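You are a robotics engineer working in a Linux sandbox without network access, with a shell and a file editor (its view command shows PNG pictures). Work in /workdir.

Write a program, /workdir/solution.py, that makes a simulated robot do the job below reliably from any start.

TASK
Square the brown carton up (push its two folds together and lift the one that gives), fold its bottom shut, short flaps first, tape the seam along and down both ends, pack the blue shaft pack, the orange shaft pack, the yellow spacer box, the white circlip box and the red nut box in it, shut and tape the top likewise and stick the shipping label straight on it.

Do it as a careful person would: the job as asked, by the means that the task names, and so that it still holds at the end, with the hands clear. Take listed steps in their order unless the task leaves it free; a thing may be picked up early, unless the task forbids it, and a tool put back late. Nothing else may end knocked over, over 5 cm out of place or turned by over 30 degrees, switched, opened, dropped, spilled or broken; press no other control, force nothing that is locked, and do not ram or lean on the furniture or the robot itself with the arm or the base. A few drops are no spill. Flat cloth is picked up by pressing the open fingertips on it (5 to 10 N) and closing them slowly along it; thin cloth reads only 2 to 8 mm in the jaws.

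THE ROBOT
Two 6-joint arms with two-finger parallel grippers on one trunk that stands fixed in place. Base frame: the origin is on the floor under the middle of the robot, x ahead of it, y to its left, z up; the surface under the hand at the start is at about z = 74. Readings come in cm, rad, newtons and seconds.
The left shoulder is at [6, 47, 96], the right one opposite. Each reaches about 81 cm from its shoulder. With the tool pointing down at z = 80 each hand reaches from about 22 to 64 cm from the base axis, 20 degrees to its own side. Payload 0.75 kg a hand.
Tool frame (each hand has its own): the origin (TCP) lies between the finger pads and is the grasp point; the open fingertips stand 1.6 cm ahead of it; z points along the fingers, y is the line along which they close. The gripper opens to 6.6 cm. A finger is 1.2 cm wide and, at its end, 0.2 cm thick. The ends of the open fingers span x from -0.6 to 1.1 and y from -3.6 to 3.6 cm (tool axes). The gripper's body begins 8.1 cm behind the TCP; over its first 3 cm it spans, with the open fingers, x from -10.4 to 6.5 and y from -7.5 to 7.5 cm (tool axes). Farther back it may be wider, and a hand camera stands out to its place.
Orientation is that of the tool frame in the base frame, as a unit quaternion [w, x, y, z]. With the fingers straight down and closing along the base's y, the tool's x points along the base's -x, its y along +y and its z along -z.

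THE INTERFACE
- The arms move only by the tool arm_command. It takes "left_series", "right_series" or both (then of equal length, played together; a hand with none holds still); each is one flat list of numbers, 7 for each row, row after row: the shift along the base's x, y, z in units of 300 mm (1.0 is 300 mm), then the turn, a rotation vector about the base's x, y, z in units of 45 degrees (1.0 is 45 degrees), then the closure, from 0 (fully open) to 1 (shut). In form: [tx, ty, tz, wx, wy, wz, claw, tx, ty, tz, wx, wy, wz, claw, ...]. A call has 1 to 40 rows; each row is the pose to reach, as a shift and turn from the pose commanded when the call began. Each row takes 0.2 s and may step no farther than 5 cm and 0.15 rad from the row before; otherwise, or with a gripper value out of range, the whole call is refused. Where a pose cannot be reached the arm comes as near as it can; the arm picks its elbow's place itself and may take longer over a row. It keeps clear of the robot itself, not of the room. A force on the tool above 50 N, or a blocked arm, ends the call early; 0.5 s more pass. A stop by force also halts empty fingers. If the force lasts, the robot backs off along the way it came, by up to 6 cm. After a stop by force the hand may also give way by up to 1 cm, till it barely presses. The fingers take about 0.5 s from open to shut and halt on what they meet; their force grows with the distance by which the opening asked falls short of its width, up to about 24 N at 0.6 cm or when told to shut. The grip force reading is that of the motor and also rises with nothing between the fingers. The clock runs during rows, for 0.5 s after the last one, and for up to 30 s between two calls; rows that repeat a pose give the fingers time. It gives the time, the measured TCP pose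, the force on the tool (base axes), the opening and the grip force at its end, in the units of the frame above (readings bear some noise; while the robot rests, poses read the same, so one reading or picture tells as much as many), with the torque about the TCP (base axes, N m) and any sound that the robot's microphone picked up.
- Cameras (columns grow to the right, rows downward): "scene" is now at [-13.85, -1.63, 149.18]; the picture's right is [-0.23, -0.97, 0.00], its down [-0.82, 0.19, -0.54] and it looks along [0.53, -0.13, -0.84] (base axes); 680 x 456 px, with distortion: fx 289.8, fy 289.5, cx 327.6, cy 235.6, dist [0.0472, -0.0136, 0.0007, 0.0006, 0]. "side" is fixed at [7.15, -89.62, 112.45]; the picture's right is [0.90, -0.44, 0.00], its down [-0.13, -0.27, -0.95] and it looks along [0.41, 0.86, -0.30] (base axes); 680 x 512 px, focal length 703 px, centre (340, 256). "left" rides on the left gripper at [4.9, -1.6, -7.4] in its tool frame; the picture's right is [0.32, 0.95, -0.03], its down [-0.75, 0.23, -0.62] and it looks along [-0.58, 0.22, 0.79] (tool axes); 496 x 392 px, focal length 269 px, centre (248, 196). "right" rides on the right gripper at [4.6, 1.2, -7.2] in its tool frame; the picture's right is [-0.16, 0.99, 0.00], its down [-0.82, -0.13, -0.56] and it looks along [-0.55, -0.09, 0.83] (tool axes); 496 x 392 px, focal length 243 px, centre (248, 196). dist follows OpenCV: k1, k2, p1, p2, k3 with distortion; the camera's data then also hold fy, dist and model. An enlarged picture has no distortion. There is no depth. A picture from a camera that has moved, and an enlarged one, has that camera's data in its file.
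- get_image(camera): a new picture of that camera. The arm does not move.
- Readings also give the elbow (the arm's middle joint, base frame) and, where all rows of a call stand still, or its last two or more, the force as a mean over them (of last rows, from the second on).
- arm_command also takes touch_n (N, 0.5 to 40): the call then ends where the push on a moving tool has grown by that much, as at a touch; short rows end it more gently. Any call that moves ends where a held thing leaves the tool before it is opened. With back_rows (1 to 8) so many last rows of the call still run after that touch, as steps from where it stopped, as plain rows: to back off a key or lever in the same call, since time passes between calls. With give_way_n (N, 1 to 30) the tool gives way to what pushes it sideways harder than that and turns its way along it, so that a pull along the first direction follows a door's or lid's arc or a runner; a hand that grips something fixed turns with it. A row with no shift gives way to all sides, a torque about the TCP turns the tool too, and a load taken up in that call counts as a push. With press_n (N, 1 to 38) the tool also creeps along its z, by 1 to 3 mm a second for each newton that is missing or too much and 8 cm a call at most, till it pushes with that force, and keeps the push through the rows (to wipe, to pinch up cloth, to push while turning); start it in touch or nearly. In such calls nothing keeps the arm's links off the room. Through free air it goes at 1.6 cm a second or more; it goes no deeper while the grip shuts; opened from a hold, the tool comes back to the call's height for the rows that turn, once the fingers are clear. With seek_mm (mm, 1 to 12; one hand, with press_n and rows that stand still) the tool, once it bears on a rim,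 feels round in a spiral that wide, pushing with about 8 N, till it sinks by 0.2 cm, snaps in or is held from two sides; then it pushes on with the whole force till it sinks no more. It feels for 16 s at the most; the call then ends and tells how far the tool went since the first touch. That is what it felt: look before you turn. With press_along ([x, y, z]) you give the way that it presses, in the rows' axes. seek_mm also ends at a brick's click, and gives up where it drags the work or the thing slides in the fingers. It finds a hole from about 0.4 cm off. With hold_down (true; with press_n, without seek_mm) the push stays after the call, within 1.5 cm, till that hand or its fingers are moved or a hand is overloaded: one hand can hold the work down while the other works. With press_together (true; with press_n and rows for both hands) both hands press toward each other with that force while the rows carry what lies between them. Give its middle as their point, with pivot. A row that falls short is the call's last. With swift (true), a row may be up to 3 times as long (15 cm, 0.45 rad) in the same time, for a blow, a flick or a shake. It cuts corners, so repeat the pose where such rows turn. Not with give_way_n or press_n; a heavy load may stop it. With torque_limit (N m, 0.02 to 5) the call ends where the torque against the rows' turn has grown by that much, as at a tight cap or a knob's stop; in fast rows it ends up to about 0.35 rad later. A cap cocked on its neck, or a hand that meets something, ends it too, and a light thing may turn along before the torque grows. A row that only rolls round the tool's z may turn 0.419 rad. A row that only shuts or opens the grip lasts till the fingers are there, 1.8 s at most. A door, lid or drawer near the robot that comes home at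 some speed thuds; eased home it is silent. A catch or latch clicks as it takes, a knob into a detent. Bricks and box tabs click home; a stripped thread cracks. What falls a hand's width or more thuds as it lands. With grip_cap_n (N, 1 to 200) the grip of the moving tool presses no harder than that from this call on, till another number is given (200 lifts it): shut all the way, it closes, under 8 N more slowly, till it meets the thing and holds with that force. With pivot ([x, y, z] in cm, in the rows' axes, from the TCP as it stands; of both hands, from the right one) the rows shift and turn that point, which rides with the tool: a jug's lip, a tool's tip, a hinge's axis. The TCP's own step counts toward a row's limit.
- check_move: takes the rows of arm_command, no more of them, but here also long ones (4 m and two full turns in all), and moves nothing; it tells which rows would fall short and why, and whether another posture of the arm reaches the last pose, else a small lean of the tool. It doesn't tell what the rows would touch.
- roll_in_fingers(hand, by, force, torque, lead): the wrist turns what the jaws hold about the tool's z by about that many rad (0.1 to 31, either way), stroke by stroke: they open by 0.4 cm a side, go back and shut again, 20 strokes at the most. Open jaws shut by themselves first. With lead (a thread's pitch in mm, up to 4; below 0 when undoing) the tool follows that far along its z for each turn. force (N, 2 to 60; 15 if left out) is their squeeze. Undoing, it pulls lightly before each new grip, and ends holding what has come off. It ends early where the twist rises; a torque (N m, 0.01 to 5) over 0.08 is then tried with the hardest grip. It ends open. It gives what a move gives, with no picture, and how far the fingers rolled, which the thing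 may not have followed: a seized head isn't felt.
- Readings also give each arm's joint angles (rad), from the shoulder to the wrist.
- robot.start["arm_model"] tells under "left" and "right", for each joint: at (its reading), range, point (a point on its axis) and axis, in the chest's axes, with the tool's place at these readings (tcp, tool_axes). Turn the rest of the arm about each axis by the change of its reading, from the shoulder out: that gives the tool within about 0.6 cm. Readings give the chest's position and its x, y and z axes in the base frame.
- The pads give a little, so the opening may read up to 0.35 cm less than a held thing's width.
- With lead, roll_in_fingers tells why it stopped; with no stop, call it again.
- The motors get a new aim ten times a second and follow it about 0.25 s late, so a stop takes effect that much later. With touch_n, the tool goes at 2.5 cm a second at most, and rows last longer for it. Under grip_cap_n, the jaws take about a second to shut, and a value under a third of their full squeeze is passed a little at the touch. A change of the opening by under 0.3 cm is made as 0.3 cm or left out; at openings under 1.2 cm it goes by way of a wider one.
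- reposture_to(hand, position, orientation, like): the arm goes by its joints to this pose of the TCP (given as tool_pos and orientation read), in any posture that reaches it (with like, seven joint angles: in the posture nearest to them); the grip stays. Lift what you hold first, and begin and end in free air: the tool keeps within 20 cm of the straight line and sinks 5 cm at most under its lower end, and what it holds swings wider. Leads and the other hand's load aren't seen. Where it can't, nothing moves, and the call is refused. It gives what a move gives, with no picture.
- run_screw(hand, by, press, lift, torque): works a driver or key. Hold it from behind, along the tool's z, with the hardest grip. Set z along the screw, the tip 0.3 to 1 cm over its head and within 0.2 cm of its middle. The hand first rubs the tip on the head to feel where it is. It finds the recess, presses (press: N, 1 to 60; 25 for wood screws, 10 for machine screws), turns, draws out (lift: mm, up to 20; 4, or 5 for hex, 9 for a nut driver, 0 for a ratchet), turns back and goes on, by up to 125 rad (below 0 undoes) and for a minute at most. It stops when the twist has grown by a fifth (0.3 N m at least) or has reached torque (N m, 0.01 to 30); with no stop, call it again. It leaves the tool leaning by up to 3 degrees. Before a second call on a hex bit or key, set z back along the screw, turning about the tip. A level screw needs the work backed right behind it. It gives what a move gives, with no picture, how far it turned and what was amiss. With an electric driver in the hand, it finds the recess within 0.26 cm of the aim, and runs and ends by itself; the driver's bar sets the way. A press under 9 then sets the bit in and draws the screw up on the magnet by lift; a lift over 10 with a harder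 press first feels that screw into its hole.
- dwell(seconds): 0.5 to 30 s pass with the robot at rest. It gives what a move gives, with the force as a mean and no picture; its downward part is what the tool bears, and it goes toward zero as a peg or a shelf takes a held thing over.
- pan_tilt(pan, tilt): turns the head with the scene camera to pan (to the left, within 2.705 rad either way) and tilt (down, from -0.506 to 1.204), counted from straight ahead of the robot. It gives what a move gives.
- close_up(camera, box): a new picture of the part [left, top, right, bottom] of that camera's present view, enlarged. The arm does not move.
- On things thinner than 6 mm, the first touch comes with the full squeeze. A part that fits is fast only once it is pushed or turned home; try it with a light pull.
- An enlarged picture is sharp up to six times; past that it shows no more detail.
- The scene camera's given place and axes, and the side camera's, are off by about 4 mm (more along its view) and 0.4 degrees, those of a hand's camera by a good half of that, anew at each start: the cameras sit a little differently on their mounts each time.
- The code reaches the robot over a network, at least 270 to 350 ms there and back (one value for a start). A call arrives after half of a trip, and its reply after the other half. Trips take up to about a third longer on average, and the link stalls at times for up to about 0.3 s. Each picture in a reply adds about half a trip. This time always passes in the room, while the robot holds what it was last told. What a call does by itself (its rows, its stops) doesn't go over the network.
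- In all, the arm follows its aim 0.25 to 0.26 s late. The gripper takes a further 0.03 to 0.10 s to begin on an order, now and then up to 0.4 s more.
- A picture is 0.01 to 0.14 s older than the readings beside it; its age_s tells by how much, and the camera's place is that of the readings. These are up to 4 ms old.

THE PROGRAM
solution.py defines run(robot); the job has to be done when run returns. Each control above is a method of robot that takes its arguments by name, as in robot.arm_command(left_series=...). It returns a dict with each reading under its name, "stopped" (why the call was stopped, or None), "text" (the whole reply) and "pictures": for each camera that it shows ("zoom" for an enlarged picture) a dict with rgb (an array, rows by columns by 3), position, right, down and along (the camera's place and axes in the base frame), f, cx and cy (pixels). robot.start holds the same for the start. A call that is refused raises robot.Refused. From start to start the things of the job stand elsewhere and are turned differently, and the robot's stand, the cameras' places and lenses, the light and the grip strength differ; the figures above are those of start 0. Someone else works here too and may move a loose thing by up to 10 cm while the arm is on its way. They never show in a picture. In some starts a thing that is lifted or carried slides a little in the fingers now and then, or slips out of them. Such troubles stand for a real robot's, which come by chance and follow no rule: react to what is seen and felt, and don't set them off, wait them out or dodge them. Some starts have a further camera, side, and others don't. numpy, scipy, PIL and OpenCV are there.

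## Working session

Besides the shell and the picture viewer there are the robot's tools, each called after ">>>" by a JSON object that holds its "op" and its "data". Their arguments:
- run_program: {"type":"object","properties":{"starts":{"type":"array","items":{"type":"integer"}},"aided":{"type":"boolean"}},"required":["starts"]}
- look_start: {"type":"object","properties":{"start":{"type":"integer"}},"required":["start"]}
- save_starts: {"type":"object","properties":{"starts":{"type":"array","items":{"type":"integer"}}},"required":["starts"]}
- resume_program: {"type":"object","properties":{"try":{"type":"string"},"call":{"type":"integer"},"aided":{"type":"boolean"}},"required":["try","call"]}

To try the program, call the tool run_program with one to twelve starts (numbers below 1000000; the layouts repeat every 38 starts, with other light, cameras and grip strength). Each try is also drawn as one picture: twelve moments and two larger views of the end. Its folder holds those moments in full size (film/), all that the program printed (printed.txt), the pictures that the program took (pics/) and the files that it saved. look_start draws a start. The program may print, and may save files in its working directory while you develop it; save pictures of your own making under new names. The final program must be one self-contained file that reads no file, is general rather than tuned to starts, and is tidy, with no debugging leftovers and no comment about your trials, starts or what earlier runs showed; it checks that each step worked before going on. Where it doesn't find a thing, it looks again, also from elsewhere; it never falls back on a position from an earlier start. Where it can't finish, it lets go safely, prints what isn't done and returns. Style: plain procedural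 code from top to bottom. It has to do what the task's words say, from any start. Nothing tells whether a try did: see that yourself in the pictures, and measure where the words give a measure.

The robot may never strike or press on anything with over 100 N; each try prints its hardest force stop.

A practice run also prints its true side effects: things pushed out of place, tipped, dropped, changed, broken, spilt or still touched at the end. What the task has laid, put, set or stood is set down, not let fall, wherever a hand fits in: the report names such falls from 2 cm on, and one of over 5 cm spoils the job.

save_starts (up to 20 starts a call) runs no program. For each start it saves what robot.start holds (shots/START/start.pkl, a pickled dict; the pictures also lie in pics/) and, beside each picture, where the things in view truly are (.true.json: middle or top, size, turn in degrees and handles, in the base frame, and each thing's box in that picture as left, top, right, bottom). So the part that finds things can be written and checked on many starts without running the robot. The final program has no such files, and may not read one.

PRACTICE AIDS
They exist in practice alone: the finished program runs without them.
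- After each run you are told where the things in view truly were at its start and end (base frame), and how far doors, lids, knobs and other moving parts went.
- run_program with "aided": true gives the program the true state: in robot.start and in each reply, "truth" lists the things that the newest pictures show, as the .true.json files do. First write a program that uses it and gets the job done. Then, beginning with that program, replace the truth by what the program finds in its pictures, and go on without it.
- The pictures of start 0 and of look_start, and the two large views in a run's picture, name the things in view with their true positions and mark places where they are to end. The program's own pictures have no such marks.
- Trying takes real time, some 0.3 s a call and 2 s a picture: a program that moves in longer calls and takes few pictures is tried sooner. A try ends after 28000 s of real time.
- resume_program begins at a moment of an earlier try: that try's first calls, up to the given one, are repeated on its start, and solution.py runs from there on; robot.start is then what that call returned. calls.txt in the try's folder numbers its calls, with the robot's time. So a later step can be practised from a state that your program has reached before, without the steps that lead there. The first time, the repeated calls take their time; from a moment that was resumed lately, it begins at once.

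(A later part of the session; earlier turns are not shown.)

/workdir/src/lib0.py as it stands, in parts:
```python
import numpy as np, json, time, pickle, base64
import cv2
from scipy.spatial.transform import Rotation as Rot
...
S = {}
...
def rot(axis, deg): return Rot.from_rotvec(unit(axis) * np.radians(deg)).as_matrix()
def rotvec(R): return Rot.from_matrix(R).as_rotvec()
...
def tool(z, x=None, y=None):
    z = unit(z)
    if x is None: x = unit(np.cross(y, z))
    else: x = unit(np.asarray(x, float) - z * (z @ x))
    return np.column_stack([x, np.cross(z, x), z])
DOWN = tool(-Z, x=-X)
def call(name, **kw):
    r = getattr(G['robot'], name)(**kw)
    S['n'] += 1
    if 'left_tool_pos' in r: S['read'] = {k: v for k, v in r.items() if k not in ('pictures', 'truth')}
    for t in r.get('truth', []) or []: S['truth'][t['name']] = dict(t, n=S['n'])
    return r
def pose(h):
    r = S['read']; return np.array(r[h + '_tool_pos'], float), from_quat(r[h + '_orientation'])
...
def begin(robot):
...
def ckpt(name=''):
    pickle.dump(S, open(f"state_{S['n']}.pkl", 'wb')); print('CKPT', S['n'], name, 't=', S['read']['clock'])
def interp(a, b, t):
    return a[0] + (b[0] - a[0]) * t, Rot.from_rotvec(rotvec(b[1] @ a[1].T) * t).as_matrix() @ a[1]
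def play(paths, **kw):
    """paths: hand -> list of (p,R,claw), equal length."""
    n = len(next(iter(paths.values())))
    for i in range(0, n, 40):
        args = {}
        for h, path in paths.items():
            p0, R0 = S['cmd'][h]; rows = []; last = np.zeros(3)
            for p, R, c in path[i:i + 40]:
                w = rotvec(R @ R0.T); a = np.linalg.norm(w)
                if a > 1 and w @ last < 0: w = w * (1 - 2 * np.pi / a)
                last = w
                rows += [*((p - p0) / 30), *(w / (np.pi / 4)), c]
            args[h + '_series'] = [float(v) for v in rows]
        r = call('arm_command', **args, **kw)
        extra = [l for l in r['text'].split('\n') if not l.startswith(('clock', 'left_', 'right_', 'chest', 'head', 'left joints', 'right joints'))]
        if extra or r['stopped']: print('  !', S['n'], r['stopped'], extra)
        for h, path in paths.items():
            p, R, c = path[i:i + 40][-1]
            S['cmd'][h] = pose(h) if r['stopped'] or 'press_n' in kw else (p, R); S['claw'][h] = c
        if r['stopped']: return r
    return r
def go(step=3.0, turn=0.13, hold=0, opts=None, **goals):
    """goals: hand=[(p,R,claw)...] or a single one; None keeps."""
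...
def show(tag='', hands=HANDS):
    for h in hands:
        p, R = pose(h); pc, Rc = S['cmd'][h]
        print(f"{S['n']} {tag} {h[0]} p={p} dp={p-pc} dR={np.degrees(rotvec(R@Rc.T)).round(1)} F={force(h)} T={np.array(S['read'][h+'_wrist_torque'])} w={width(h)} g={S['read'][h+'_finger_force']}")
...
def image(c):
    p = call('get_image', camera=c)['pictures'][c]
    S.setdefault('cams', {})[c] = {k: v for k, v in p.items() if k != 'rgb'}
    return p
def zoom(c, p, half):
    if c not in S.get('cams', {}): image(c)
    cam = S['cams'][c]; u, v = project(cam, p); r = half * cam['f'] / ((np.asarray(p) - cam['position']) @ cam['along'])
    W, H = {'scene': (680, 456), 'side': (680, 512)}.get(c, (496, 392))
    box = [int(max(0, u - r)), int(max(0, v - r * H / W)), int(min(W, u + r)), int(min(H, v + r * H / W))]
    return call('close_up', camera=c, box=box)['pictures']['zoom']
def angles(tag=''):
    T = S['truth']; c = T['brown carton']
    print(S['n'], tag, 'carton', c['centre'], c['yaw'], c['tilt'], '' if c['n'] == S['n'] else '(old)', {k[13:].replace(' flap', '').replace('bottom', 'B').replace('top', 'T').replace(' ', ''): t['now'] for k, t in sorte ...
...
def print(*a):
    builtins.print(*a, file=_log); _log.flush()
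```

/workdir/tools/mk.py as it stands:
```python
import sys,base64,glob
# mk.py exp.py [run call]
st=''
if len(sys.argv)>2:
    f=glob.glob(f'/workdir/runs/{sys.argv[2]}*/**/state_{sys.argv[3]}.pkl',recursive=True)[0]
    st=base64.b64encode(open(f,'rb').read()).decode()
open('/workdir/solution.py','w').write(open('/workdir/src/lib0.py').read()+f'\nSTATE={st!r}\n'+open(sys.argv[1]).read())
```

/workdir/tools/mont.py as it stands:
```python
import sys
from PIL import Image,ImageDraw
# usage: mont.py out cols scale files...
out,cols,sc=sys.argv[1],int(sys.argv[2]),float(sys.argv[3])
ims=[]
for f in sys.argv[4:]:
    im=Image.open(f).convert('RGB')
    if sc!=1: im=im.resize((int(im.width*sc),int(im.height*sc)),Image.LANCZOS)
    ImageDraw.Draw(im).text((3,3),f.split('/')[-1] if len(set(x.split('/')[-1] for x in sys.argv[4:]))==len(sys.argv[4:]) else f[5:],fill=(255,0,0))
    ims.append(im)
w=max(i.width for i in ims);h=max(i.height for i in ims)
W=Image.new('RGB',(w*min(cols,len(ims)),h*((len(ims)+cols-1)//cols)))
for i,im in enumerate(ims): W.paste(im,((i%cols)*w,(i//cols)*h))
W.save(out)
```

>>> {"op": "run_program", "data": {"starts": [0], "aided": true}}

```text
start 0: the program ran to its end; ended at 58 s after 42 calls; force stops 0; side effects: ct carton is still touched; ct carton left is still touched; ct carton right bottom is still touched; ct circlips is still touched; picture: runs/005_start0/film.png
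truly, at the start (base frame, cm): brown carton middle [36.7, -8.2, 74.2], turned -94.0 degrees; blue shaft pack middle [55.3, -0.3, 75.2], turned -95.0 degrees; brown carton inside top [32.2, -7.9, 82.4], turned -94.0 degrees; orange shaft pack middle [54.6, -30.7, 75.2], turned -88.0 degrees; yellow spacer box middle [45.1, 12.3, 75.6], turned -37.0 degrees; white circlip box middle [31.0, 12.9, 75.6], turned -176.0 degrees; red nut box middle [32.3, 32.5, 75.6], turned 102.0 degrees; shipping label middle [48.8, 24.0, 81.3], turned -94.0 degrees; brown carton left bottom flap middle [28.3, -2.1, 74.9], turned to 0.0 degrees (shut 90.0, open 0.0); brown carton front bottom flap middle [27.6, -7.5, 74.2], turned to 0.0 degrees (shut 90.0, open 0.0); brown carton left wall middle [37.1, -2.7, 74.9], turned to 2.0 degrees (shut 90.0, open 0.0); label feeder middle [51.3, 23.8, 77.6], turned -94.0 degrees; brown carton back bottom flap middle [26.4, -23.5, 75.2], turned to 0.0 degrees (shut 90.0, open 0.0); brown carton back wall middle [35.5, -24.2, 75.2], turned to 178.0 degrees (shut 90.0, open 0.0); brown carton left top flap middle [45.8, -3.4, 74.9], turned to 0.0 degrees (shut 90.0, open 0.0); brown carton front top flap middle [45.8, -8.9, 74.2], turned to 0.0 degrees (shut 90.0, open 0.0)
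truly, at the end (base frame, cm): brown carton middle [39.3, -7.7, 76.4], turned -92.0 degrees; blue shaft pack middle [55.3, -0.3, 75.2], turned -95.0 degrees; orange shaft pack middle [54.6, -30.7, 75.2], turned -88.0 degrees; yellow spacer box middle [45.2, 12.3, 75.6], turned -37.0 degrees; white circlip box middle [31.2, 13.1, 75.8], turned -174.0 degrees; red nut box middle [32.3, 32.5, 75.6], turned 102.0 degrees; shipping label middle [48.8, 24.0, 81.3], turned -94.0 degrees; brown carton right bottom flap middle [31.4, -24.8, 85.1], turned to 0.0 degrees (shut 90.0, open 0.0); brown carton left wall middle [41.1, 2.2, 83.8], turned to 63.0 degrees (shut 90.0, open 0.0); brown carton right wall middle [40.0, -25.1, 83.5], turned to 63.0 degrees (shut 90.0, open 0.0); brown carton left bottom flap middle [32.5, 2.5, 85.4], turned to 0.0 degrees (shut 90.0, open 0.0); brown carton left top flap middle [49.7, 1.9, 82.2], turned to 0.0 degrees (shut 90.0, open 0.0); brown carton right top flap middle [48.6, -25.4, 81.9], turned to -0.0 degrees (shut 90.0, open 0.0); brown carton back bottom flap middle [32.7, -14.8, 92.5], turned to 0.0 degrees (shut 90.0, open 0.0); brown carton back wall middle [41.7, -15.1, 90.8], turned to 117.0 degrees (shut 90.0, open 0.0); brown carton front bottom flap middle [30.4, -7.4, 78.1], turned to 0.5 degrees (shut 90.0, open 0.0)
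truly, parts that move: brown carton left bottom flap turns from 90 (shut) to 0 (open) degrees: 0 at the start, 0 to 0 on the way, 0 at the end; brown carton front bottom flap turns from 90 (shut) to 0 (open) degrees: 0 at the start, 0 to 0.5 on the way, 0.5 at the end; brown carton left wall turns from 90 (shut) to 0 (open) degrees: 2 at the start, 2 to 102.3 on the way, 63 at the end; brown carton back bottom flap turns from 90 (shut) to 0 (open) degrees: 0 at the start, 0 to 0 on the way, 0 at the end; brown carton back wall turns from 90 (shut) to 0 (open) degrees: 178 at the start, 77.7 to 178 on the way, 117 at the end; brown carton left top flap turns from 90 (shut) to 0 (open) degrees: 0 at the start, 0 to 0 on the way, 0 at the end; brown carton front top flap turns from 90 (shut) to 0 (open) degrees: 0 at the start, 0 to 0 on the way, 0 at the end; brown carton right wall turns from 90 (shut) to 0 (open) degrees: 2 at the start, 2 to 102.3 on the way, 63 at the end
```

```bash
cd /workdir; R=runs/005_start0; ls $R; cut -c1-220 $R/log.txt | sed 's/ T=\[[^]]*\]//' | grep -v '^[2-9][0-9] [0-9]* l '; python3 tools/mont.py v/a.png 3 0.7 $(ls $R/pics/*_zoom.png) $(ls $R/pics/*_side.png | tail -7 )
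```

```text
calls.txt
film
film.png
log.txt
pics
printed.txt
solution.py
state_17.pkl
state_38.pkl
state_42.pkl
2  l p=[37.57  7.74 88.03] dp=[-0.24  0.12  0.55] dR=[ 1.2 -0.4 -0.3] F=[-1.8  2.   3.1] w=6.6 g=0.1
2  r p=[ 34.38 -40.3   88.46] dp=[-0.08 -0.02  0.98] dR=[-0.9 -0.9  0.1] F=[1.3 0.6 4.8] w=6.6 g=0.0
3  l p=[37.62  7.81 78.1 ] dp=[-0.19  0.19  0.62] dR=[ 1.  -0.6  0.1] F=[ 0.7 -1.5  2.9] w=6.6 g=0.0
3  r p=[ 34.45 -40.4   78.46] dp=[-0.01 -0.12  0.98] dR=[-0.6 -1.  -0.1] F=[ 1.4 -0.3  4.9] w=6.6 g=0.1
  ! 4 stopped in row 10 (left hand): the force on the tool changed by as much as was asked; the commanded pose now lies on the row's line, as far along as the tool got ["stopped in row 10 (left hand): the force on the to
4 touch l p=[37.65  7.63 75.62] dp=[0. 0. 0.] dR=[0. 0. 0.] F=[ 2.5 -2.3  0.1] w=6.6 g=0.2
[37.62  6.99 74.13]
5 down r p=[ 34.73 -40.38  78.25] dp=[ 0.27 -0.1   1.27] dR=[-0.7 -1.7 -0.3] F=[ 1.  -1.5  4. ] w=6.6 g=0.0
[ 34.82 -39.75  76.76]
6 down r p=[ 34.78 -40.32  77.86] dp=[ 0.32 -0.04  1.28] dR=[-0.7 -1.8 -0.3] F=[2. 0. 5.] w=6.6 g=0.0
[ 34.88 -39.68  76.37]
7 down r p=[ 34.76 -40.35  77.46] dp=[ 0.3  -0.07  1.28] dR=[-0.7 -1.8 -0.2] F=[ 1.9 -0.9  4.9] w=6.6 g=0.0
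[ 34.85 -39.71  75.97]
8 down r p=[ 34.77 -40.34  77.07] dp=[ 0.31 -0.06  1.29] dR=[-0.7 -1.7 -0.2] F=[ 1.5 -0.2  3.6] w=6.6 g=0.1
[ 34.86 -39.71  75.58]
9 down r p=[ 34.78 -40.33  76.65] dp=[ 0.32 -0.05  1.27] dR=[-0.7 -1.7 -0.2] F=[ 1.5 -0.8  3.7] w=6.6 g=0.1
[ 34.87 -39.7   75.16]
10 down r p=[ 34.77 -40.34  76.26] dp=[ 0.31 -0.06  1.28] dR=[-0.7 -1.8 -0.1] F=[ 2.4 -0.2  4.4] w=6.6 g=0.1
[ 34.86 -39.7   74.77]
11 down r p=[ 34.8  -40.24  75.94] dp=[0.34 0.04 1.36] dR=[-0.6 -1.9  0.3] F=[0.8 1.8 5.2] w=6.6 g=0.0
[ 34.89 -39.6   74.45]
12 down r p=[ 34.75 -40.21  75.66] dp=[0.29 0.07 1.48] dR=[-0.7 -1.9  0.5] F=[-0.6 -0.2 11.6] w=6.6 g=0.0
[ 34.84 -39.57  74.17]
CKPT 17  t= 21.2
19 push l p=[37.65  7.64 75.62] dp=[0.   0.01 0.  ] dR=[ 0.1 -0.1  0. ] F=[ 1.5 -2.4 -1.5] w=6.6 g=0.0
19 push r p=[ 34.13 -39.84  76.01] dp=[-0.38 -0.26  0.43] dR=[-0.8  0.  -0.3] F=[ 1.6  0.3 -6.7] w=6.6 g=0.0
20 push l p=[37.65  7.64 75.62] dp=[0.   0.01 0.  ] dR=[ 0.1 -0.1  0. ] F=[ 1.6 -0.8 -0.9] w=6.6 g=0.1
20 push r p=[ 33.97 -39.16  76.01] dp=[-0.58 -0.28  0.43] dR=[-0.8  0.3 -0.1] F=[-1.5 -0.4 -1.8] w=6.6 g=0.1
21 push l p=[37.65  7.64 75.62] dp=[0.   0.01 0.  ] dR=[ 0.1 -0.1  0. ] F=[ 1.2 -1.2  0. ] w=6.6 g=0.0
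21 push r p=[ 34.01 -38.43  76.09] dp=[-0.59 -0.25  0.51] dR=[-0.8  0.3 -0.1] F=[-1.7 -0.5 -3.3] w=6.6 g=0.1
22 push l p=[37.65  7.64 75.62] dp=[0.   0.01 0.  ] dR=[ 0.1 -0.1  0. ] F=[ 1.6 -1.3 -0.6] w=6.6 g=0.1
22 push r p=[ 34.13 -37.75  76.14] dp=[-0.52 -0.27  0.56] dR=[-0.7  0.3 -0.2] F=[-3.1 -1.1 -1.2] w=6.6 g=0.0
23 push l p=[37.67  7.67 75.62] dp=[0.02 0.04 0.  ] dR=[ 0.1 -0.1 -0.1] F=[ 1.2 -0.8  1. ] w=6.6 g=0.1
23 push r p=[ 34.15 -37.41  76.13] dp=[-0.55 -0.62  0.55] dR=[-1.  -0.1  0.3] F=[-3.3 -7.  -0.2] w=6.6 g=0.0
24  carton [37.4, -6.7, 74.2] -95.0 0  {'backwall': 178.0, 'leftB': 0.0, 'leftT': 0.0, 'leftwall': 2.0, 'rightB': -0.0, 'rightT': -0.0, 'rightwall': 2.0}
25 8 r p=[ 34.55 -37.19  77.75] dp=[-0.16 -0.52  0.15] dR=[-1.3 -0.5  0.2] F=[ 5.6 -3.1 -6.1] w=6.6 g=0.1
26  carton [37.8, -6.3, 74.8] -95.0 2  {'backwall': 177.9, 'leftB': 0.0, 'leftT': 0.0, 'leftwall': 2.1, 'rightB': -0.0, 'rightT': -0.0, 'rightwall': 2.1}
27 20 r p=[ 34.77 -36.83  80.7 ] dp=[ 0.02 -0.77  0.18] dR=[-1.7 -1.   0.3] F=[ 6.1 -8.6 -5.3] w=6.6 g=0.1
28  carton [37.9, -6.2, 75.1] -95.0 4  {'backwall': 170.2, 'leftB': 0.0, 'leftT': 0.0, 'leftwall': 9.8, 'rightB': -0.0, 'rightT': -0.0, 'rightwall': 9.8}
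29 35 r p=[ 34.71 -34.84  83.76] dp=[-0.16 -0.49  0.18] dR=[-1.5 -0.1 -0.4] F=[ 2.  -3.4 -5.7] w=6.6 g=0.2
30  carton [37.9, -6.4, 74.3] -95.0 0  {'backwall': 145.6, 'frontB': 0.0, 'leftB': 0.0, 'leftT': 0.0, 'leftwall': 34.4, 'rightB': -0.0, 'rightT': -0.0, 'rightwall': 34.4}
31 50 r p=[ 35.25 -32.24  86.51] dp=[ 0.19 -0.53  0.69] dR=[-1.2 -0.5 -1.3] F=[ 1.2 -3.8  0.1] w=6.6 g=0.0
32  carton [37.9, -6.4, 74.3] -95.0 0  {'backwall': 130.6, 'frontB': 0.0, 'leftB': 0.0, 'leftT': 0.0, 'leftwall': 49.4, 'rightB': -0.0, 'rightT': -0.0, 'rightwall': 49.4}
33 65 r p=[ 35.87 -28.91  88.94] dp=[ 0.57 -0.64  1.54] dR=[-0.1 -0.7 -2.9] F=[ -4.8 -11.3  16. ] w=6.6 g=0.0
34  carton [37.9, -7.0, 74.8] -95.0 3  {'backwall': 110.4, 'frontB': 0.0, 'leftB': 0.0, 'leftT': 0.0, 'leftwall': 69.6, 'rightB': -0.0, 'rightT': -0.0, 'rightwall': 69.6}
35 80 r p=[ 36.07 -24.55  90.19] dp=[ 0.5  -0.26  1.69] dR=[ 0.6 -0.1 -2.7] F=[-1.7 -4.7 13.3] w=6.58 g=0.1
36  carton [38.0, -7.6, 75.4] -96.0 5  {'backwall': 90.2, 'frontB': 0.0, 'leftB': 0.0, 'leftT': 0.0, 'leftwall': 89.8, 'rightB': -0.0, 'rightT': -0.0, 'rightwall': 89.8}
37 90 r p=[ 35.95 -21.87  90.14] dp=[ 0.18 -0.35  1.43] dR=[-0.2 -0.6 -1.8] F=[-5.6 -3.8  6.8] w=6.58 g=0.1
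38  carton [38.1, -7.9, 75.9] -97.0 7  {'backwall': 77.7, 'frontB': 0.5, 'leftB': 0.0, 'leftT': 0.0, 'leftwall': 102.3, 'rightB': -0.0, 'rightT': -0.0, 'rightwall': 102.3}
CKPT 38  t= 47.5
40  carton [39.1, -7.8, 76.5] -93.0 10  {'backB': 0.0, 'backwall': 117.0, 'leftB': 0.0, 'leftT': 0.0, 'leftwall': 63.0, 'rightB': -0.0, 'rightT': -0.0, 'rightwall': 63.0}
42  carton [39.3, -7.7, 76.4] -92.0 10  {'backB': 0.0, 'backwall': 117.0, 'frontB': 0.5, 'leftB': 0.0, 'leftT': 0.0, 'leftwall': 63.0, 'rightB': 0.0, 'rightT': -0.0, 'rightwall': 63.0}
CKPT 42  t= 57.0
```

View /workdir/v/a.png

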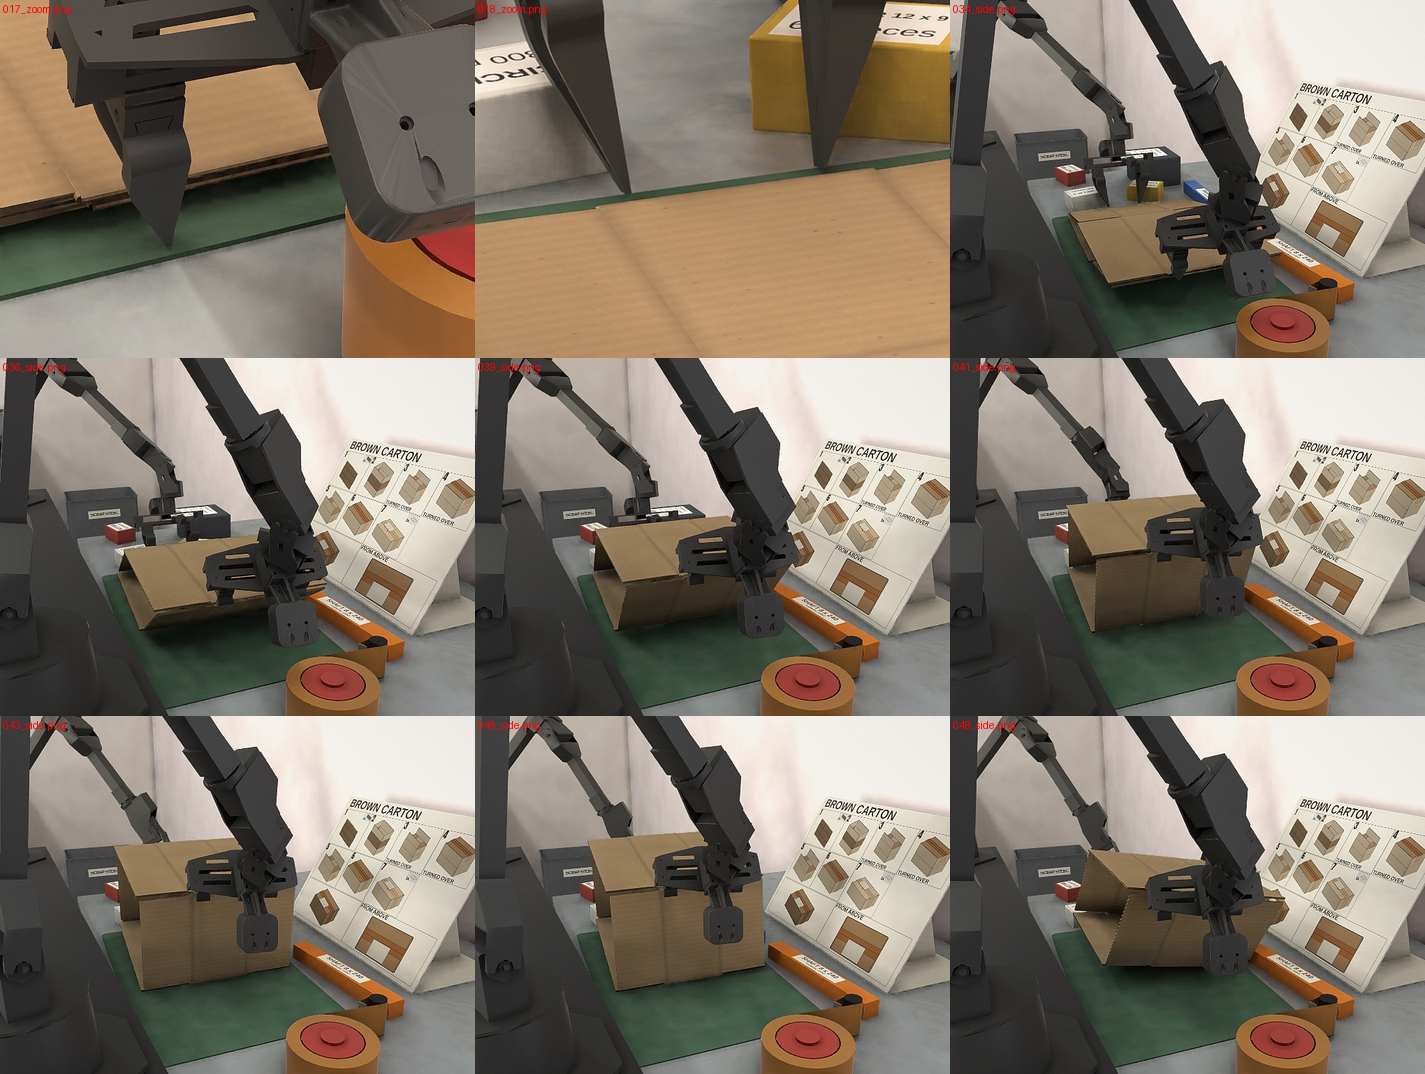

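```bash
cd /workdir; python3 - <<'EOF'
s=open('src/lib0.py').read()
s=s.replace("""            S['cmd'][h] = pose(h) if r['stopped'] or 'press_n' in kw else (p, R); S['claw'][h] = c""",
"""            m = re.search(r'in row (\\d+)', r['stopped'] or '')
            if m:
                k = int(m.group(1)) - 1; seg = [S['cmd'][h]] + path[i:i + 40]; a, b = seg[k], seg[k + 1]; d = b[0] - a[0]
                t = (pose(h)[0] - a[0]) @ d / (d @ d) if d @ d > 1e-6 else 0
                p, R, c = a[0] + d * t, interp(a, b, np.clip(t, 0, 1))[1], b[2]
            elif r['stopped']: p, R = pose(h)
            S['cmd'][h] = (p, R); S['claw'][h] = c""").replace("import cv2","import cv2, re").replace("print('  !', S['n'], r['stopped'], extra)","print('  !', S['n'], extra)")
s+='''
def kin(h):
    m = S['model'][h]; k = [0, 1, 3, 4, 5, 6]
    return (np.array(m['at'])[k], np.array(m['range'])[k], np.array(m['point'])[k] + S['chest'], np.array(m['axis'])[k], np.array(m['tcp']) + S['chest'], np.array(m['tool_axes']).T)
def joints(h): return np.array(S['read'][h + '_joint angles'])[[0, 1, 3, 4, 5, 6]]
def thing(n):
    t = S['truth'][n]; print(S['n'], n, {k: v for k, v in t.items() if k not in ('name', 'size')})
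'''
open('src/lib0.py','w').write(s)
EOF
cat > exp/e3.py <<'EOF'
def run(robot):
    begin(robot)
    call('pan_tilt',pan=-0.1,tilt=0.9)
    go(left=([32,35,104],DOWN),right=([32,-50,106],DOWN),step=4.5)
    image('right')
    g=S['truth']['red tape gun']; C=np.array(g['centre']); a=rot(Z,g['yaw'])@X; b=np.cross(a,Z)
    P=C-4.5*a+1.8*b
    R=tool(-Z,x=-a)
    go(right=(P+10*Z,R,0.3)); show('',['right'])
    go(right=(P-1.0*Z,R),step=1.5,hold=1); show('',['right'])
    image('right')
    go(right=(None,None,1.0),hold=3); show('',['right'])
    image('right'); thing('red tape gun')
    ckpt()
    go(right=(P+12*Z,R),step=1.0,hold=3); show('',['right'])
    image('right'); thing('red tape gun'); image('side')
    ckpt()
    R2=tool(X,x=Z)
    go(right=[([36,-40,105],tool(-Z,x=-X)),([38,-25,105],R2)],step=2.0,turn=0.1,hold=3); show('',['right']); print(joints('right'))
    image('right'); thing('red tape gun'); image('side'); image('scene'); zoom('side',[38,-25,105],8)
    ckpt()
EOF
python3 tools/mk.py exp/e3.py
```

```text
(no output)
```

>>> {"op": "run_program", "data": {"starts": [0], "aided": true}}

```text
start 0: the program ran to its end; ended at 29 s after 17 calls; force stops 0; side effects: ct gun is still touched; picture: runs/006_start0/film.png
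truly, at the start (base frame, cm): brown carton middle [36.7, -8.2, 74.2], turned -94.0 degrees; blue shaft pack middle [55.3, -0.3, 75.2], turned -95.0 degrees; brown carton inside top [32.2, -7.9, 82.4], turned -94.0 degrees; orange shaft pack middle [54.6, -30.7, 75.2], turned -88.0 degrees; yellow spacer box middle [45.1, 12.3, 75.6], turned -37.0 degrees; white circlip box middle [31.0, 12.9, 75.6], turned -176.0 degrees; red nut box middle [32.3, 32.5, 75.6], turned 102.0 degrees; shipping label middle [48.8, 24.0, 81.3], turned -94.0 degrees; brown carton left bottom flap middle [28.3, -2.1, 74.9], turned to 0.0 degrees (shut 90.0, open 0.0); brown carton front bottom flap middle [27.6, -7.5, 74.2], turned to 0.0 degrees (shut 90.0, open 0.0); brown carton left wall middle [37.1, -2.7, 74.9], turned to 2.0 degrees (shut 90.0, open 0.0); label feeder middle [51.3, 23.8, 77.6], turned -94.0 degrees; brown carton back bottom flap middle [26.4, -23.5, 75.2], turned to 0.0 degrees (shut 90.0, open 0.0); brown carton back wall middle [35.5, -24.2, 75.2], turned to 178.0 degrees (shut 90.0, open 0.0); brown carton left top flap middle [45.8, -3.4, 74.9], turned to 0.0 degrees (shut 90.0, open 0.0); brown carton front top flap middle [45.8, -8.9, 74.2], turned to 0.0 degrees (shut 90.0, open 0.0)
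truly, at the end (base frame, cm): brown carton middle [36.7, -8.2, 74.2], turned -94.0 degrees; blue shaft pack middle [55.3, -0.3, 75.2], turned -95.0 degrees; brown carton inside top [32.2, -7.9, 82.4], turned -94.0 degrees; orange shaft pack middle [54.6, -30.7, 75.2], turned -88.0 degrees; yellow spacer box middle [45.1, 12.3, 75.6], turned -37.0 degrees; white circlip box middle [31.0, 12.9, 75.6], turned -176.0 degrees; red nut box middle [32.3, 32.5, 75.6], turned 102.0 degrees; shipping label middle [48.8, 24.0, 81.3], turned -94.0 degrees; red tape gun middle [39.7, -32.7, 102.3], turned -58.0 degrees; brown carton back wall middle [35.5, -24.2, 75.2], turned to 178.0 degrees (shut 90.0, open 0.0); brown carton right wall middle [35.1, -29.7, 74.5], turned to 2.0 degrees (shut 90.0, open 0.0); brown carton back top flap middle [44.6, -24.8, 75.2], turned to 0.0 degrees (shut 90.0, open 0.0); brown carton right top flap middle [43.8, -30.3, 74.5], turned to -0.0 degrees (shut 90.0, open 0.0); brown carton back bottom flap middle [26.4, -23.5, 75.2], turned to 0.0 degrees (shut 90.0, open 0.0); brown carton right bottom flap middle [26.4, -29.0, 74.5], turned to -0.0 degrees (shut 90.0, open 0.0); label feeder middle [51.3, 23.8, 77.6], turned -94.0 degrees
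truly, parts that move: brown carton left bottom flap turns from 90 (shut) to 0 (open) degrees: 0 at the start, 0 to 0 on the way, 0 at the end; brown carton front bottom flap turns from 90 (shut) to 0 (open) degrees: 0 at the start, 0 to 0 on the way, 0 at the end; brown carton left wall turns from 90 (shut) to 0 (open) degrees: 2 at the start, 2 to 2 on the way, 2 at the end; brown carton back bottom flap turns from 90 (shut) to 0 (open) degrees: 0 at the start, 0 to 0 on the way, 0 at the end; brown carton back wall turns from 90 (shut) to 0 (open) degrees: 178 at the start, 178 to 178 on the way, 178 at the end; brown carton left top flap turns from 90 (shut) to 0 (open) degrees: 0 at the start, 0 to 0 on the way, 0 at the end; brown carton front top flap turns from 90 (shut) to 0 (open) degrees: 0 at the start, 0 to 0 on the way, 0 at the end; brown carton right wall turns from 90 (shut) to 0 (open) degrees: 2 at the start, 2 to 2 on the way, 2 at the end
```

```bash
cd /workdir; cat > tools/last.sh <<'EOF'
#!/bin/bash
# last.sh [cols scale pattern ntail]
R=$(ls -d /workdir/runs/* | tail -1); R=${R#/workdir/}; cd /workdir; echo $R
cut -c1-330 $R/log.txt | sed 's/ T=\[[^]]*\]//'; tail -5 $R/printed.txt
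if [ -n "$1" ]; then python3 tools/mont.py v/a.png $1 $2 $(ls $R/pics/*.png | grep -v /000_ | grep -E "$3" | tail -${4:-12}); fi
EOF
chmod +x tools/last.sh; tools/last.sh 3 0.7 . 9
```

```text
runs/006_start0
4  r p=[ 35.88 -57.37  87.76] dp=[-0.05  0.11  1.06] dR=[ 1.3  0.8 -0. ] F=[2.5 0.5 4.4] w=4.6 g=0.1
5  r p=[ 35.84 -57.54  76.68] dp=[-0.09 -0.06  0.98] dR=[1.2 0.9 0.1] F=[ 2.2 -0.9  5.1] w=4.6 g=0.0
7  r p=[ 35.86 -57.52  76.6 ] dp=[-0.07 -0.04  0.9 ] dR=[1.2 0.6 0.2] F=[ 3.  -1.3  8.2] w=2.25 g=24.0
8 red tape gun {'centre': [37.2, -52.8, 76.7], 'yaw': 53.0, 'tilt': 0, 'foot_top_z': [73.8, 79.6], 'handles': [[33.0, -61.4, 76.7]], 'n': 8}
CKPT 8  t= 12.0
9  r p=[ 35.06 -57.26  87.98] dp=[-0.87  0.22 -0.72] dR=[2.1 3.  0.3] F=[  0.2   1.  -10.7] w=2.17 g=23.8
10 red tape gun {'centre': [36.8, -52.5, 87.5], 'yaw': 50.0, 'tilt': 10, 'foot_top_z': [81.8, 93.2], 'handles': [[32.2, -60.8, 88.8]], 'n': 10}
CKPT 11  t= 16.5
  ! 12 ['right hand out of reach, approached as far as the arm can: row 37 (row 37: joint 4 at its end (1 is at the shoulder); short by 0.8 cm and 0.122 rad)']
  ! 13 ['right hand out of reach, approached as far as the arm can: row 1 (row 1: joint 4 at its end (1 is at the shoulder); short by 0.5 cm and 0.087 rad)']
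13  r p=[ 37.49 -29.25 105.4 ] dp=[-0.51 -4.25  0.4 ] dR=[-32.    1.4  32. ] F=[-1.1 -0.7  2.9] w=2.17 g=23.6
[ 0.5  -0.48  2.63  3.07  0.41 -0.46]
14 red tape gun {'centre': [39.7, -32.7, 102.3], 'yaw': -58.0, 'tilt': 89, 'foot_top_z': [85.7, 118.8], 'handles': [[36.7, -27.9, 109.9]], 'n': 14}
CKPT 17  t= 26.9
```

View /workdir/v/a.png

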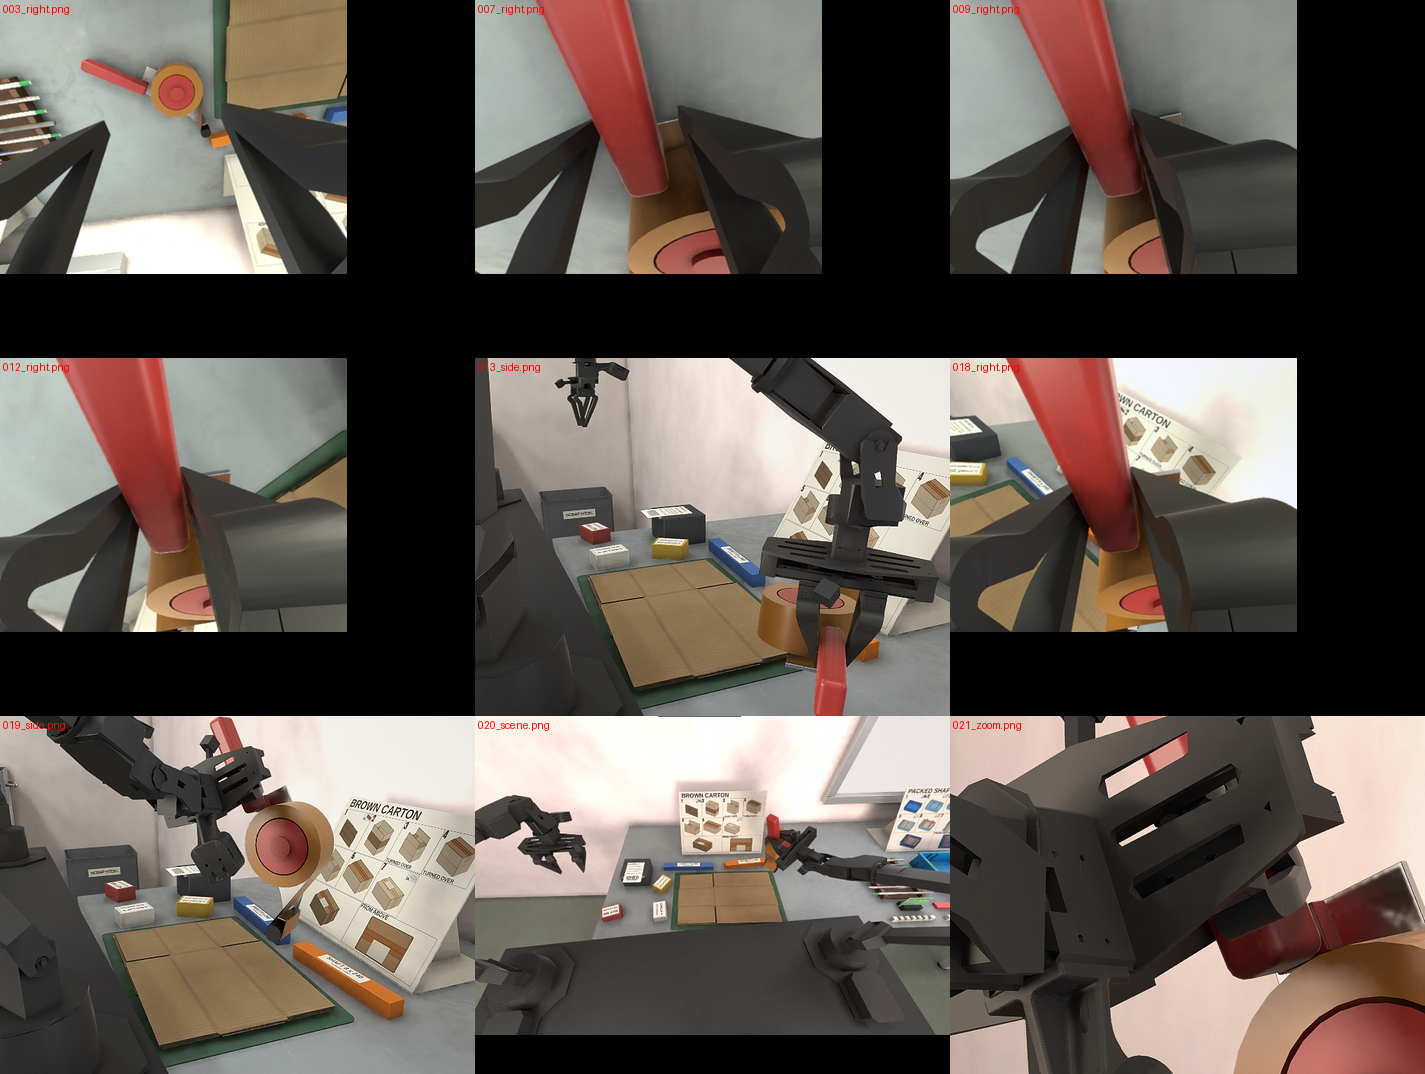

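```bash
cd /workdir; python3 - <<'EOF'
s=open('src/lib0.py').read()
s+='''
SIDE = {'left': -1.0, 'right': 1.0}
UPPER, FORE, WRIST, KINK = 30.59, 30.0, 19.97, 0.196
LIMITS = np.array([[-3.054, 3.054], [-1.815, 1.221], [0.035, 3.106], [-3.054, 3.054], [-1.832, 2.199], [-3.054, 3.054]])
def shoulder(h): return np.array([6.0, -47.0 * SIDE[h], 96.0])
def rz(a): return np.array([[np.cos(a), -np.sin(a), 0], [np.sin(a), np.cos(a), 0], [0, 0, 1]])
def ry(a): return np.array([[np.cos(a), 0, np.sin(a)], [0, 1, 0], [-np.sin(a), 0, np.cos(a)]])
def fk(h, q, links=False):
    s = SIDE[h]; A = rz(s * q[0]); B = A @ ry(q[1] + q[2])
    elbow = shoulder(h) + (A @ ry(q[1] + KINK))[:, 2] * UPPER
    wrist = elbow + B[:, 2] * FORE
    R = B @ rz(s * q[3]) @ ry(q[4]) @ rz(s * q[5])
    if links: return elbow, wrist, wrist + R[:, 2] * WRIST, R
    return wrist + R[:, 2] * WRIST, R
def ik_all(h, p, R):
    s = SIDE[h]; d = np.asarray(p) - R[:, 2] * WRIST - shoulder(h); L = np.linalg.norm(d)
    if L > UPPER + FORE - 0.05: return []
    az = np.arctan2(d[1], d[0]); lean = np.arctan2(np.hypot(d[0], d[1]), d[2])
    a = np.arccos((UPPER ** 2 + L * L - FORE ** 2) / (2 * UPPER * L)); b = np.arccos((FORE ** 2 + L * L - UPPER ** 2) / (2 * FORE * L))
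    q2 = lean - a - KINK; q3 = lean + b - q2
    M = (rz(az) @ ry(q2 + q3)).T @ R
    return [np.array([s * az, q2, q3, s * np.arctan2(f * M[1, 2], f * M[0, 2]), f * np.arccos(np.clip(M[2, 2], -1, 1)), s * np.arctan2(f * M[2, 1], -f * M[2, 0])]) for f in (1, -1)]
def margin(q): return min((q - LIMITS[:, 0]).min(), (LIMITS[:, 1] - q).min())
def ik_near(h, p, R, q0):
    sols = [q0 + (q - q0 + np.pi) % (2 * np.pi) - np.pi for q in ik_all(h, p, R)]
    return min(sols, key=lambda q: np.abs(q - q0).sum()) if sols else None
def goj(h, p, R, claw=None, flip=0, via=(), **kw):
    q0 = ik_near(h, *S['cmd'][h], joints(h)); q1 = ik_all(h, p, R)[flip]; print('goj', h, q0, q1)
    n = int(np.abs(q1 - q0).max() / 0.02) + 2
    way = []; last = S['cmd'][h]
    for i in range(1, n + 1):
        c = fk(h, q0 + (q1 - q0) * i / n)
        if i == n or np.linalg.norm(c[0] - last[0]) > 2 or np.linalg.norm(rotvec(c[1] @ last[1].T)) > 0.09: way.append((*c, claw)); last = c
    return go(**{h: way}, step=4, turn=0.145, **kw)
def fine(h, p, n=2):
    for i in range(n):
        go(**{h: (S['cmd'][h][0] + (np.asarray(p) - pose(h)[0]),)}, hold=1)
'''
open('src/lib0.py','w').write(s)
EOF
cat > exp/e4.py <<'EOF'
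def run(robot):
    begin(robot)
    # tool x=-a, z=-c, y = z cross x = c x a = -b
    ROL=np.array([-19.0,-3.3,0.8])
    def G_(p,t):
        R=rot(-X,t)@tool(X,x=Z)
        return (np.array(p)-R@ROL,R)
    go(right=([36,-45,110],))
    goj('right',*G_([37,-30,88],30),flip=1); show('',['right']); print(joints('right'))
    image('side'); thing('red tape gun')
    go(right=G_([37,-30,79],30),hold=2); show('',['right'])
    zoom('side',[37,-28,78],10)
    ckpt()
    for k in range(6):
        go(right=G_([37,-30,78-0.6*k],30),hold=2); show('',['right'])
    zoom('side',[37,-28,78],10); thing('red tape gun')
    ckpt()
    go(right=G_([37,-18,75],30),step=0.8,hold=2); show('',['right'])
    zoom('side',[37,-24,78],12); thing('red tape gun'); angles()
    ckpt()
    go(right=G_([37,-14,81],30),step=0.8,hold=2); show('',['right'])
    zoom('side',[37,-20,78],14); thing('red tape gun'); angles()
    go(right=G_([37,-14,90],30),step=0.8,hold=2); show('',['right'])
    zoom('side',[37,-20,82],16); thing('red tape gun'); angles()
    ckpt()
EOF
python3 tools/mk.py exp/e4.py 006 11
```

```text
(no output)
```

>>> {"op": "resume_program", "data": {"try": "006_start0", "call": 11, "aided": true}}

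```text
start 0: the program ran to its end; ended at 53 s after 18 calls; force stops 0; side effects: ct gun is still touched; picture: runs/007_start0/film.png
truly, at the start (base frame, cm): brown carton middle [36.7, -8.2, 74.2], turned -94.0 degrees; blue shaft pack middle [55.3, -0.3, 75.2], turned -95.0 degrees; brown carton inside top [32.2, -7.9, 82.4], turned -94.0 degrees; orange shaft pack middle [54.6, -30.7, 75.2], turned -88.0 degrees; yellow spacer box middle [45.1, 12.3, 75.6], turned -37.0 degrees; white circlip box middle [31.0, 12.9, 75.6], turned -176.0 degrees; red nut box middle [32.3, 32.5, 75.6], turned 102.0 degrees; shipping label middle [48.8, 24.0, 81.3], turned -94.0 degrees; brown carton left bottom flap middle [28.3, -2.1, 74.9], turned to 0.0 degrees (shut 90.0, open 0.0); brown carton front bottom flap middle [27.6, -7.5, 74.2], turned to 0.0 degrees (shut 90.0, open 0.0); brown carton left wall middle [37.1, -2.7, 74.9], turned to 2.0 degrees (shut 90.0, open 0.0); label feeder middle [51.3, 23.8, 77.6], turned -94.0 degrees; brown carton back bottom flap middle [26.4, -23.5, 75.2], turned to 0.0 degrees (shut 90.0, open 0.0); brown carton back wall middle [35.5, -24.2, 75.2], turned to 178.0 degrees (shut 90.0, open 0.0); brown carton left top flap middle [45.8, -3.4, 74.9], turned to 0.0 degrees (shut 90.0, open 0.0); brown carton front top flap middle [45.8, -8.9, 74.2], turned to 0.0 degrees (shut 90.0, open 0.0)
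truly, at the end (base frame, cm): brown carton middle [36.7, -8.2, 74.2], turned -94.0 degrees; blue shaft pack middle [55.3, -0.3, 75.2], turned -95.0 degrees; brown carton inside top [32.2, -7.9, 82.4], turned -94.0 degrees; orange shaft pack middle [54.6, -30.7, 75.2], turned -88.0 degrees; yellow spacer box middle [45.1, 12.3, 75.6], turned -37.0 degrees; white circlip box middle [31.0, 12.9, 75.6], turned -176.0 degrees; red nut box middle [32.3, 32.5, 75.6], turned 102.0 degrees; shipping label middle [48.8, 24.0, 81.3], turned -94.0 degrees; red tape gun middle [37.0, -11.4, 102.4], turned -77.0 degrees; brown carton left wall middle [37.1, -2.7, 74.9], turned to 2.0 degrees (shut 90.0, open 0.0); brown carton left bottom flap middle [28.3, -2.1, 74.9], turned to 0.0 degrees (shut 90.0, open 0.0); brown carton left top flap middle [45.8, -3.3, 74.9], turned to 0.0 degrees (shut 90.0, open 0.0); brown carton front bottom flap middle [27.6, -7.5, 74.2], turned to 0.0 degrees (shut 90.0, open 0.0); brown carton front top flap middle [45.8, -8.9, 74.2], turned to 0.0 degrees (shut 90.0, open 0.0); brown carton back wall middle [35.5, -24.2, 75.2], turned to 178.0 degrees (shut 90.0, open 0.0); label feeder middle [51.3, 23.8, 77.6], turned -94.0 degrees
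truly, parts that move: brown carton left bottom flap turns from 90 (shut) to 0 (open) degrees: 0 at the start, 0 to 0 on the way, 0 at the end; brown carton front bottom flap turns from 90 (shut) to 0 (open) degrees: 0 at the start, 0 to 0 on the way, 0 at the end; brown carton left wall turns from 90 (shut) to 0 (open) degrees: 2 at the start, 2 to 2 on the way, 2 at the end; brown carton back bottom flap turns from 90 (shut) to 0 (open) degrees: 0 at the start, 0 to 0 on the way, 0 at the end; brown carton back wall turns from 90 (shut) to 0 (open) degrees: 178 at the start, 178 to 178 on the way, 178 at the end; brown carton left top flap turns from 90 (shut) to 0 (open) degrees: 0 at the start, 0 to 0 on the way, 0 at the end; brown carton front top flap turns from 90 (shut) to 0 (open) degrees: 0 at the start, 0 to 0 on the way, 0 at the end; brown carton right wall turns from 90 (shut) to 0 (open) degrees: 2 at the start, 2 to 2 on the way, 2 at the end
```

```bash
cd /workdir; tools/last.sh 3 0.7 . 9; tail -3 runs/007_start0/calls.txt
```

```text
runs/007_start0
goj right [ 0.07 -0.19  1.65  0.    1.68 -0.86] [ 1.16 -0.08  2.39  1.29 -1.27  1.83]
13  r p=[ 36.22 -23.45 106.5 ] dp=[ 0.02 -0.09  0.4 ] dR=[ 0.4  1.  -1.4] F=[ 2.1  0.  -0.2] w=2.17 g=23.4
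[ 1.17 -0.09  2.37  1.33 -1.27  1.8 ]
14 red tape gun {'centre': [36.9, -27.4, 102.8], 'yaw': -75.0, 'tilt': 96, 'foot_top_z': [86.0, 119.5], 'handles': [[35.8, -21.7, 110.3]], 'n': 14}
15  r p=[ 36.18 -23.49  97.54] dp=[-0.02 -0.13  0.44] dR=[ 0.7  1.1 -1.6] F=[0.9 1.2 1.7] w=2.17 g=24.2
CKPT 16  t= 30.8
17  r p=[ 36.17 -23.54  96.52] dp=[-0.03 -0.18  0.42] dR=[ 0.5  1.  -1.5] F=[1.2 1.2 0.2] w=2.17 g=23.9
18  r p=[ 36.17 -23.52  95.87] dp=[-0.03 -0.16  0.37] dR=[ 0.5  1.  -1.6] F=[0.6 1.9 0.4] w=2.17 g=24.4
19  r p=[ 36.19 -23.52  95.21] dp=[-0.01 -0.16  0.31] dR=[ 0.5  1.  -1.6] F=[ 1.6  0.7 -0.1] w=2.17 g=24.2
20  r p=[ 36.17 -23.51  94.88] dp=[-0.03 -0.15  0.58] dR=[ 0.2  0.7 -1.4] F=[-0.2  0.1  3. ] w=2.17 g=23.9
21  r p=[ 36.17 -23.43  94.75] dp=[-0.03 -0.07  1.05] dR=[-0.8 -0.1 -1.1] F=[-1.2 -1.6  9.1] w=2.17 g=24.3
22  r p=[ 36.12 -23.34  94.55] dp=[-0.08  0.02  1.45] dR=[-1.8 -0.9 -0.8] F=[ 0.3 -2.3 14.5] w=2.17 g=23.8
23 red tape gun {'centre': [36.9, -27.6, 91.1], 'yaw': -73.0, 'tilt': 98, 'foot_top_z': [74.4, 107.8], 'handles': [[35.6, -21.5, 98.3]], 'n': 23}
CKPT 23  t= 39.9
24  r p=[ 36.25 -11.74  94.28] dp=[ 0.05 -0.38  1.18] dR=[-2.8 -0.8 -1.4] F=[-2.3 -7.9  9. ] w=2.25 g=24.0
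25 red tape gun {'centre': [37.1, -16.1, 91.1], 'yaw': -76.0, 'tilt': 98, 'foot_top_z': [74.7, 107.6], 'handles': [[35.8, -9.5, 97.8]], 'n': 25}
25  carton [36.7, -8.2, 74.2] -94.0 0  {'backT': 0.0, 'backwall': 178.0, 'frontB': 0.0, 'frontT': 0.0, 'leftB': 0.0, 'leftT': 0.0, 'leftwall': 2.0}
CKPT 25  t= 44.7
26  r p=[36.23 -7.76 97.1 ] dp=[ 0.03 -0.4  -2.  ] dR=[-2.4  1.4 -1.7] F=[-0.1 -0.8 -9.8] w=2.17 g=23.9
27 red tape gun {'centre': [37.0, -11.9, 93.6], 'yaw': -77.0, 'tilt': 96, 'foot_top_z': [77.0, 110.2], 'handles': [[36.0, -5.8, 100.8]], 'n': 27}
27  carton [36.7, -8.2, 74.2] -94.0 0  {'backB': 0.0, 'backwall': 178.0, 'frontB': 0.0, 'frontT': 0.0, 'leftB': 0.0, 'leftT': 0.0, 'leftwall': 2.0}
28  r p=[ 36.27  -7.32 105.95] dp=[ 0.07  0.04 -2.15] dR=[-2.4  1.5 -1.8] F=[ -0.9  -0.8 -10.2] w=2.17 g=24.6
29 red tape gun {'centre': [37.0, -11.4, 102.4], 'yaw': -77.0, 'tilt': 96, 'foot_top_z': [85.8, 119.1], 'handles': [[36.0, -5.2, 109.6]], 'n': 29}
29  carton [36.7, -8.2, 74.2] -94.0 0  {'backwall': 178.0, 'frontB': 0.0, 'frontT': 0.0, 'leftB': 0.0, 'leftT': 0.0, 'leftwall': 2.0}
CKPT 29  t= 52.6
27 48.8 s close_up
28 52.6 s arm_command
29 52.9 s close_up
```

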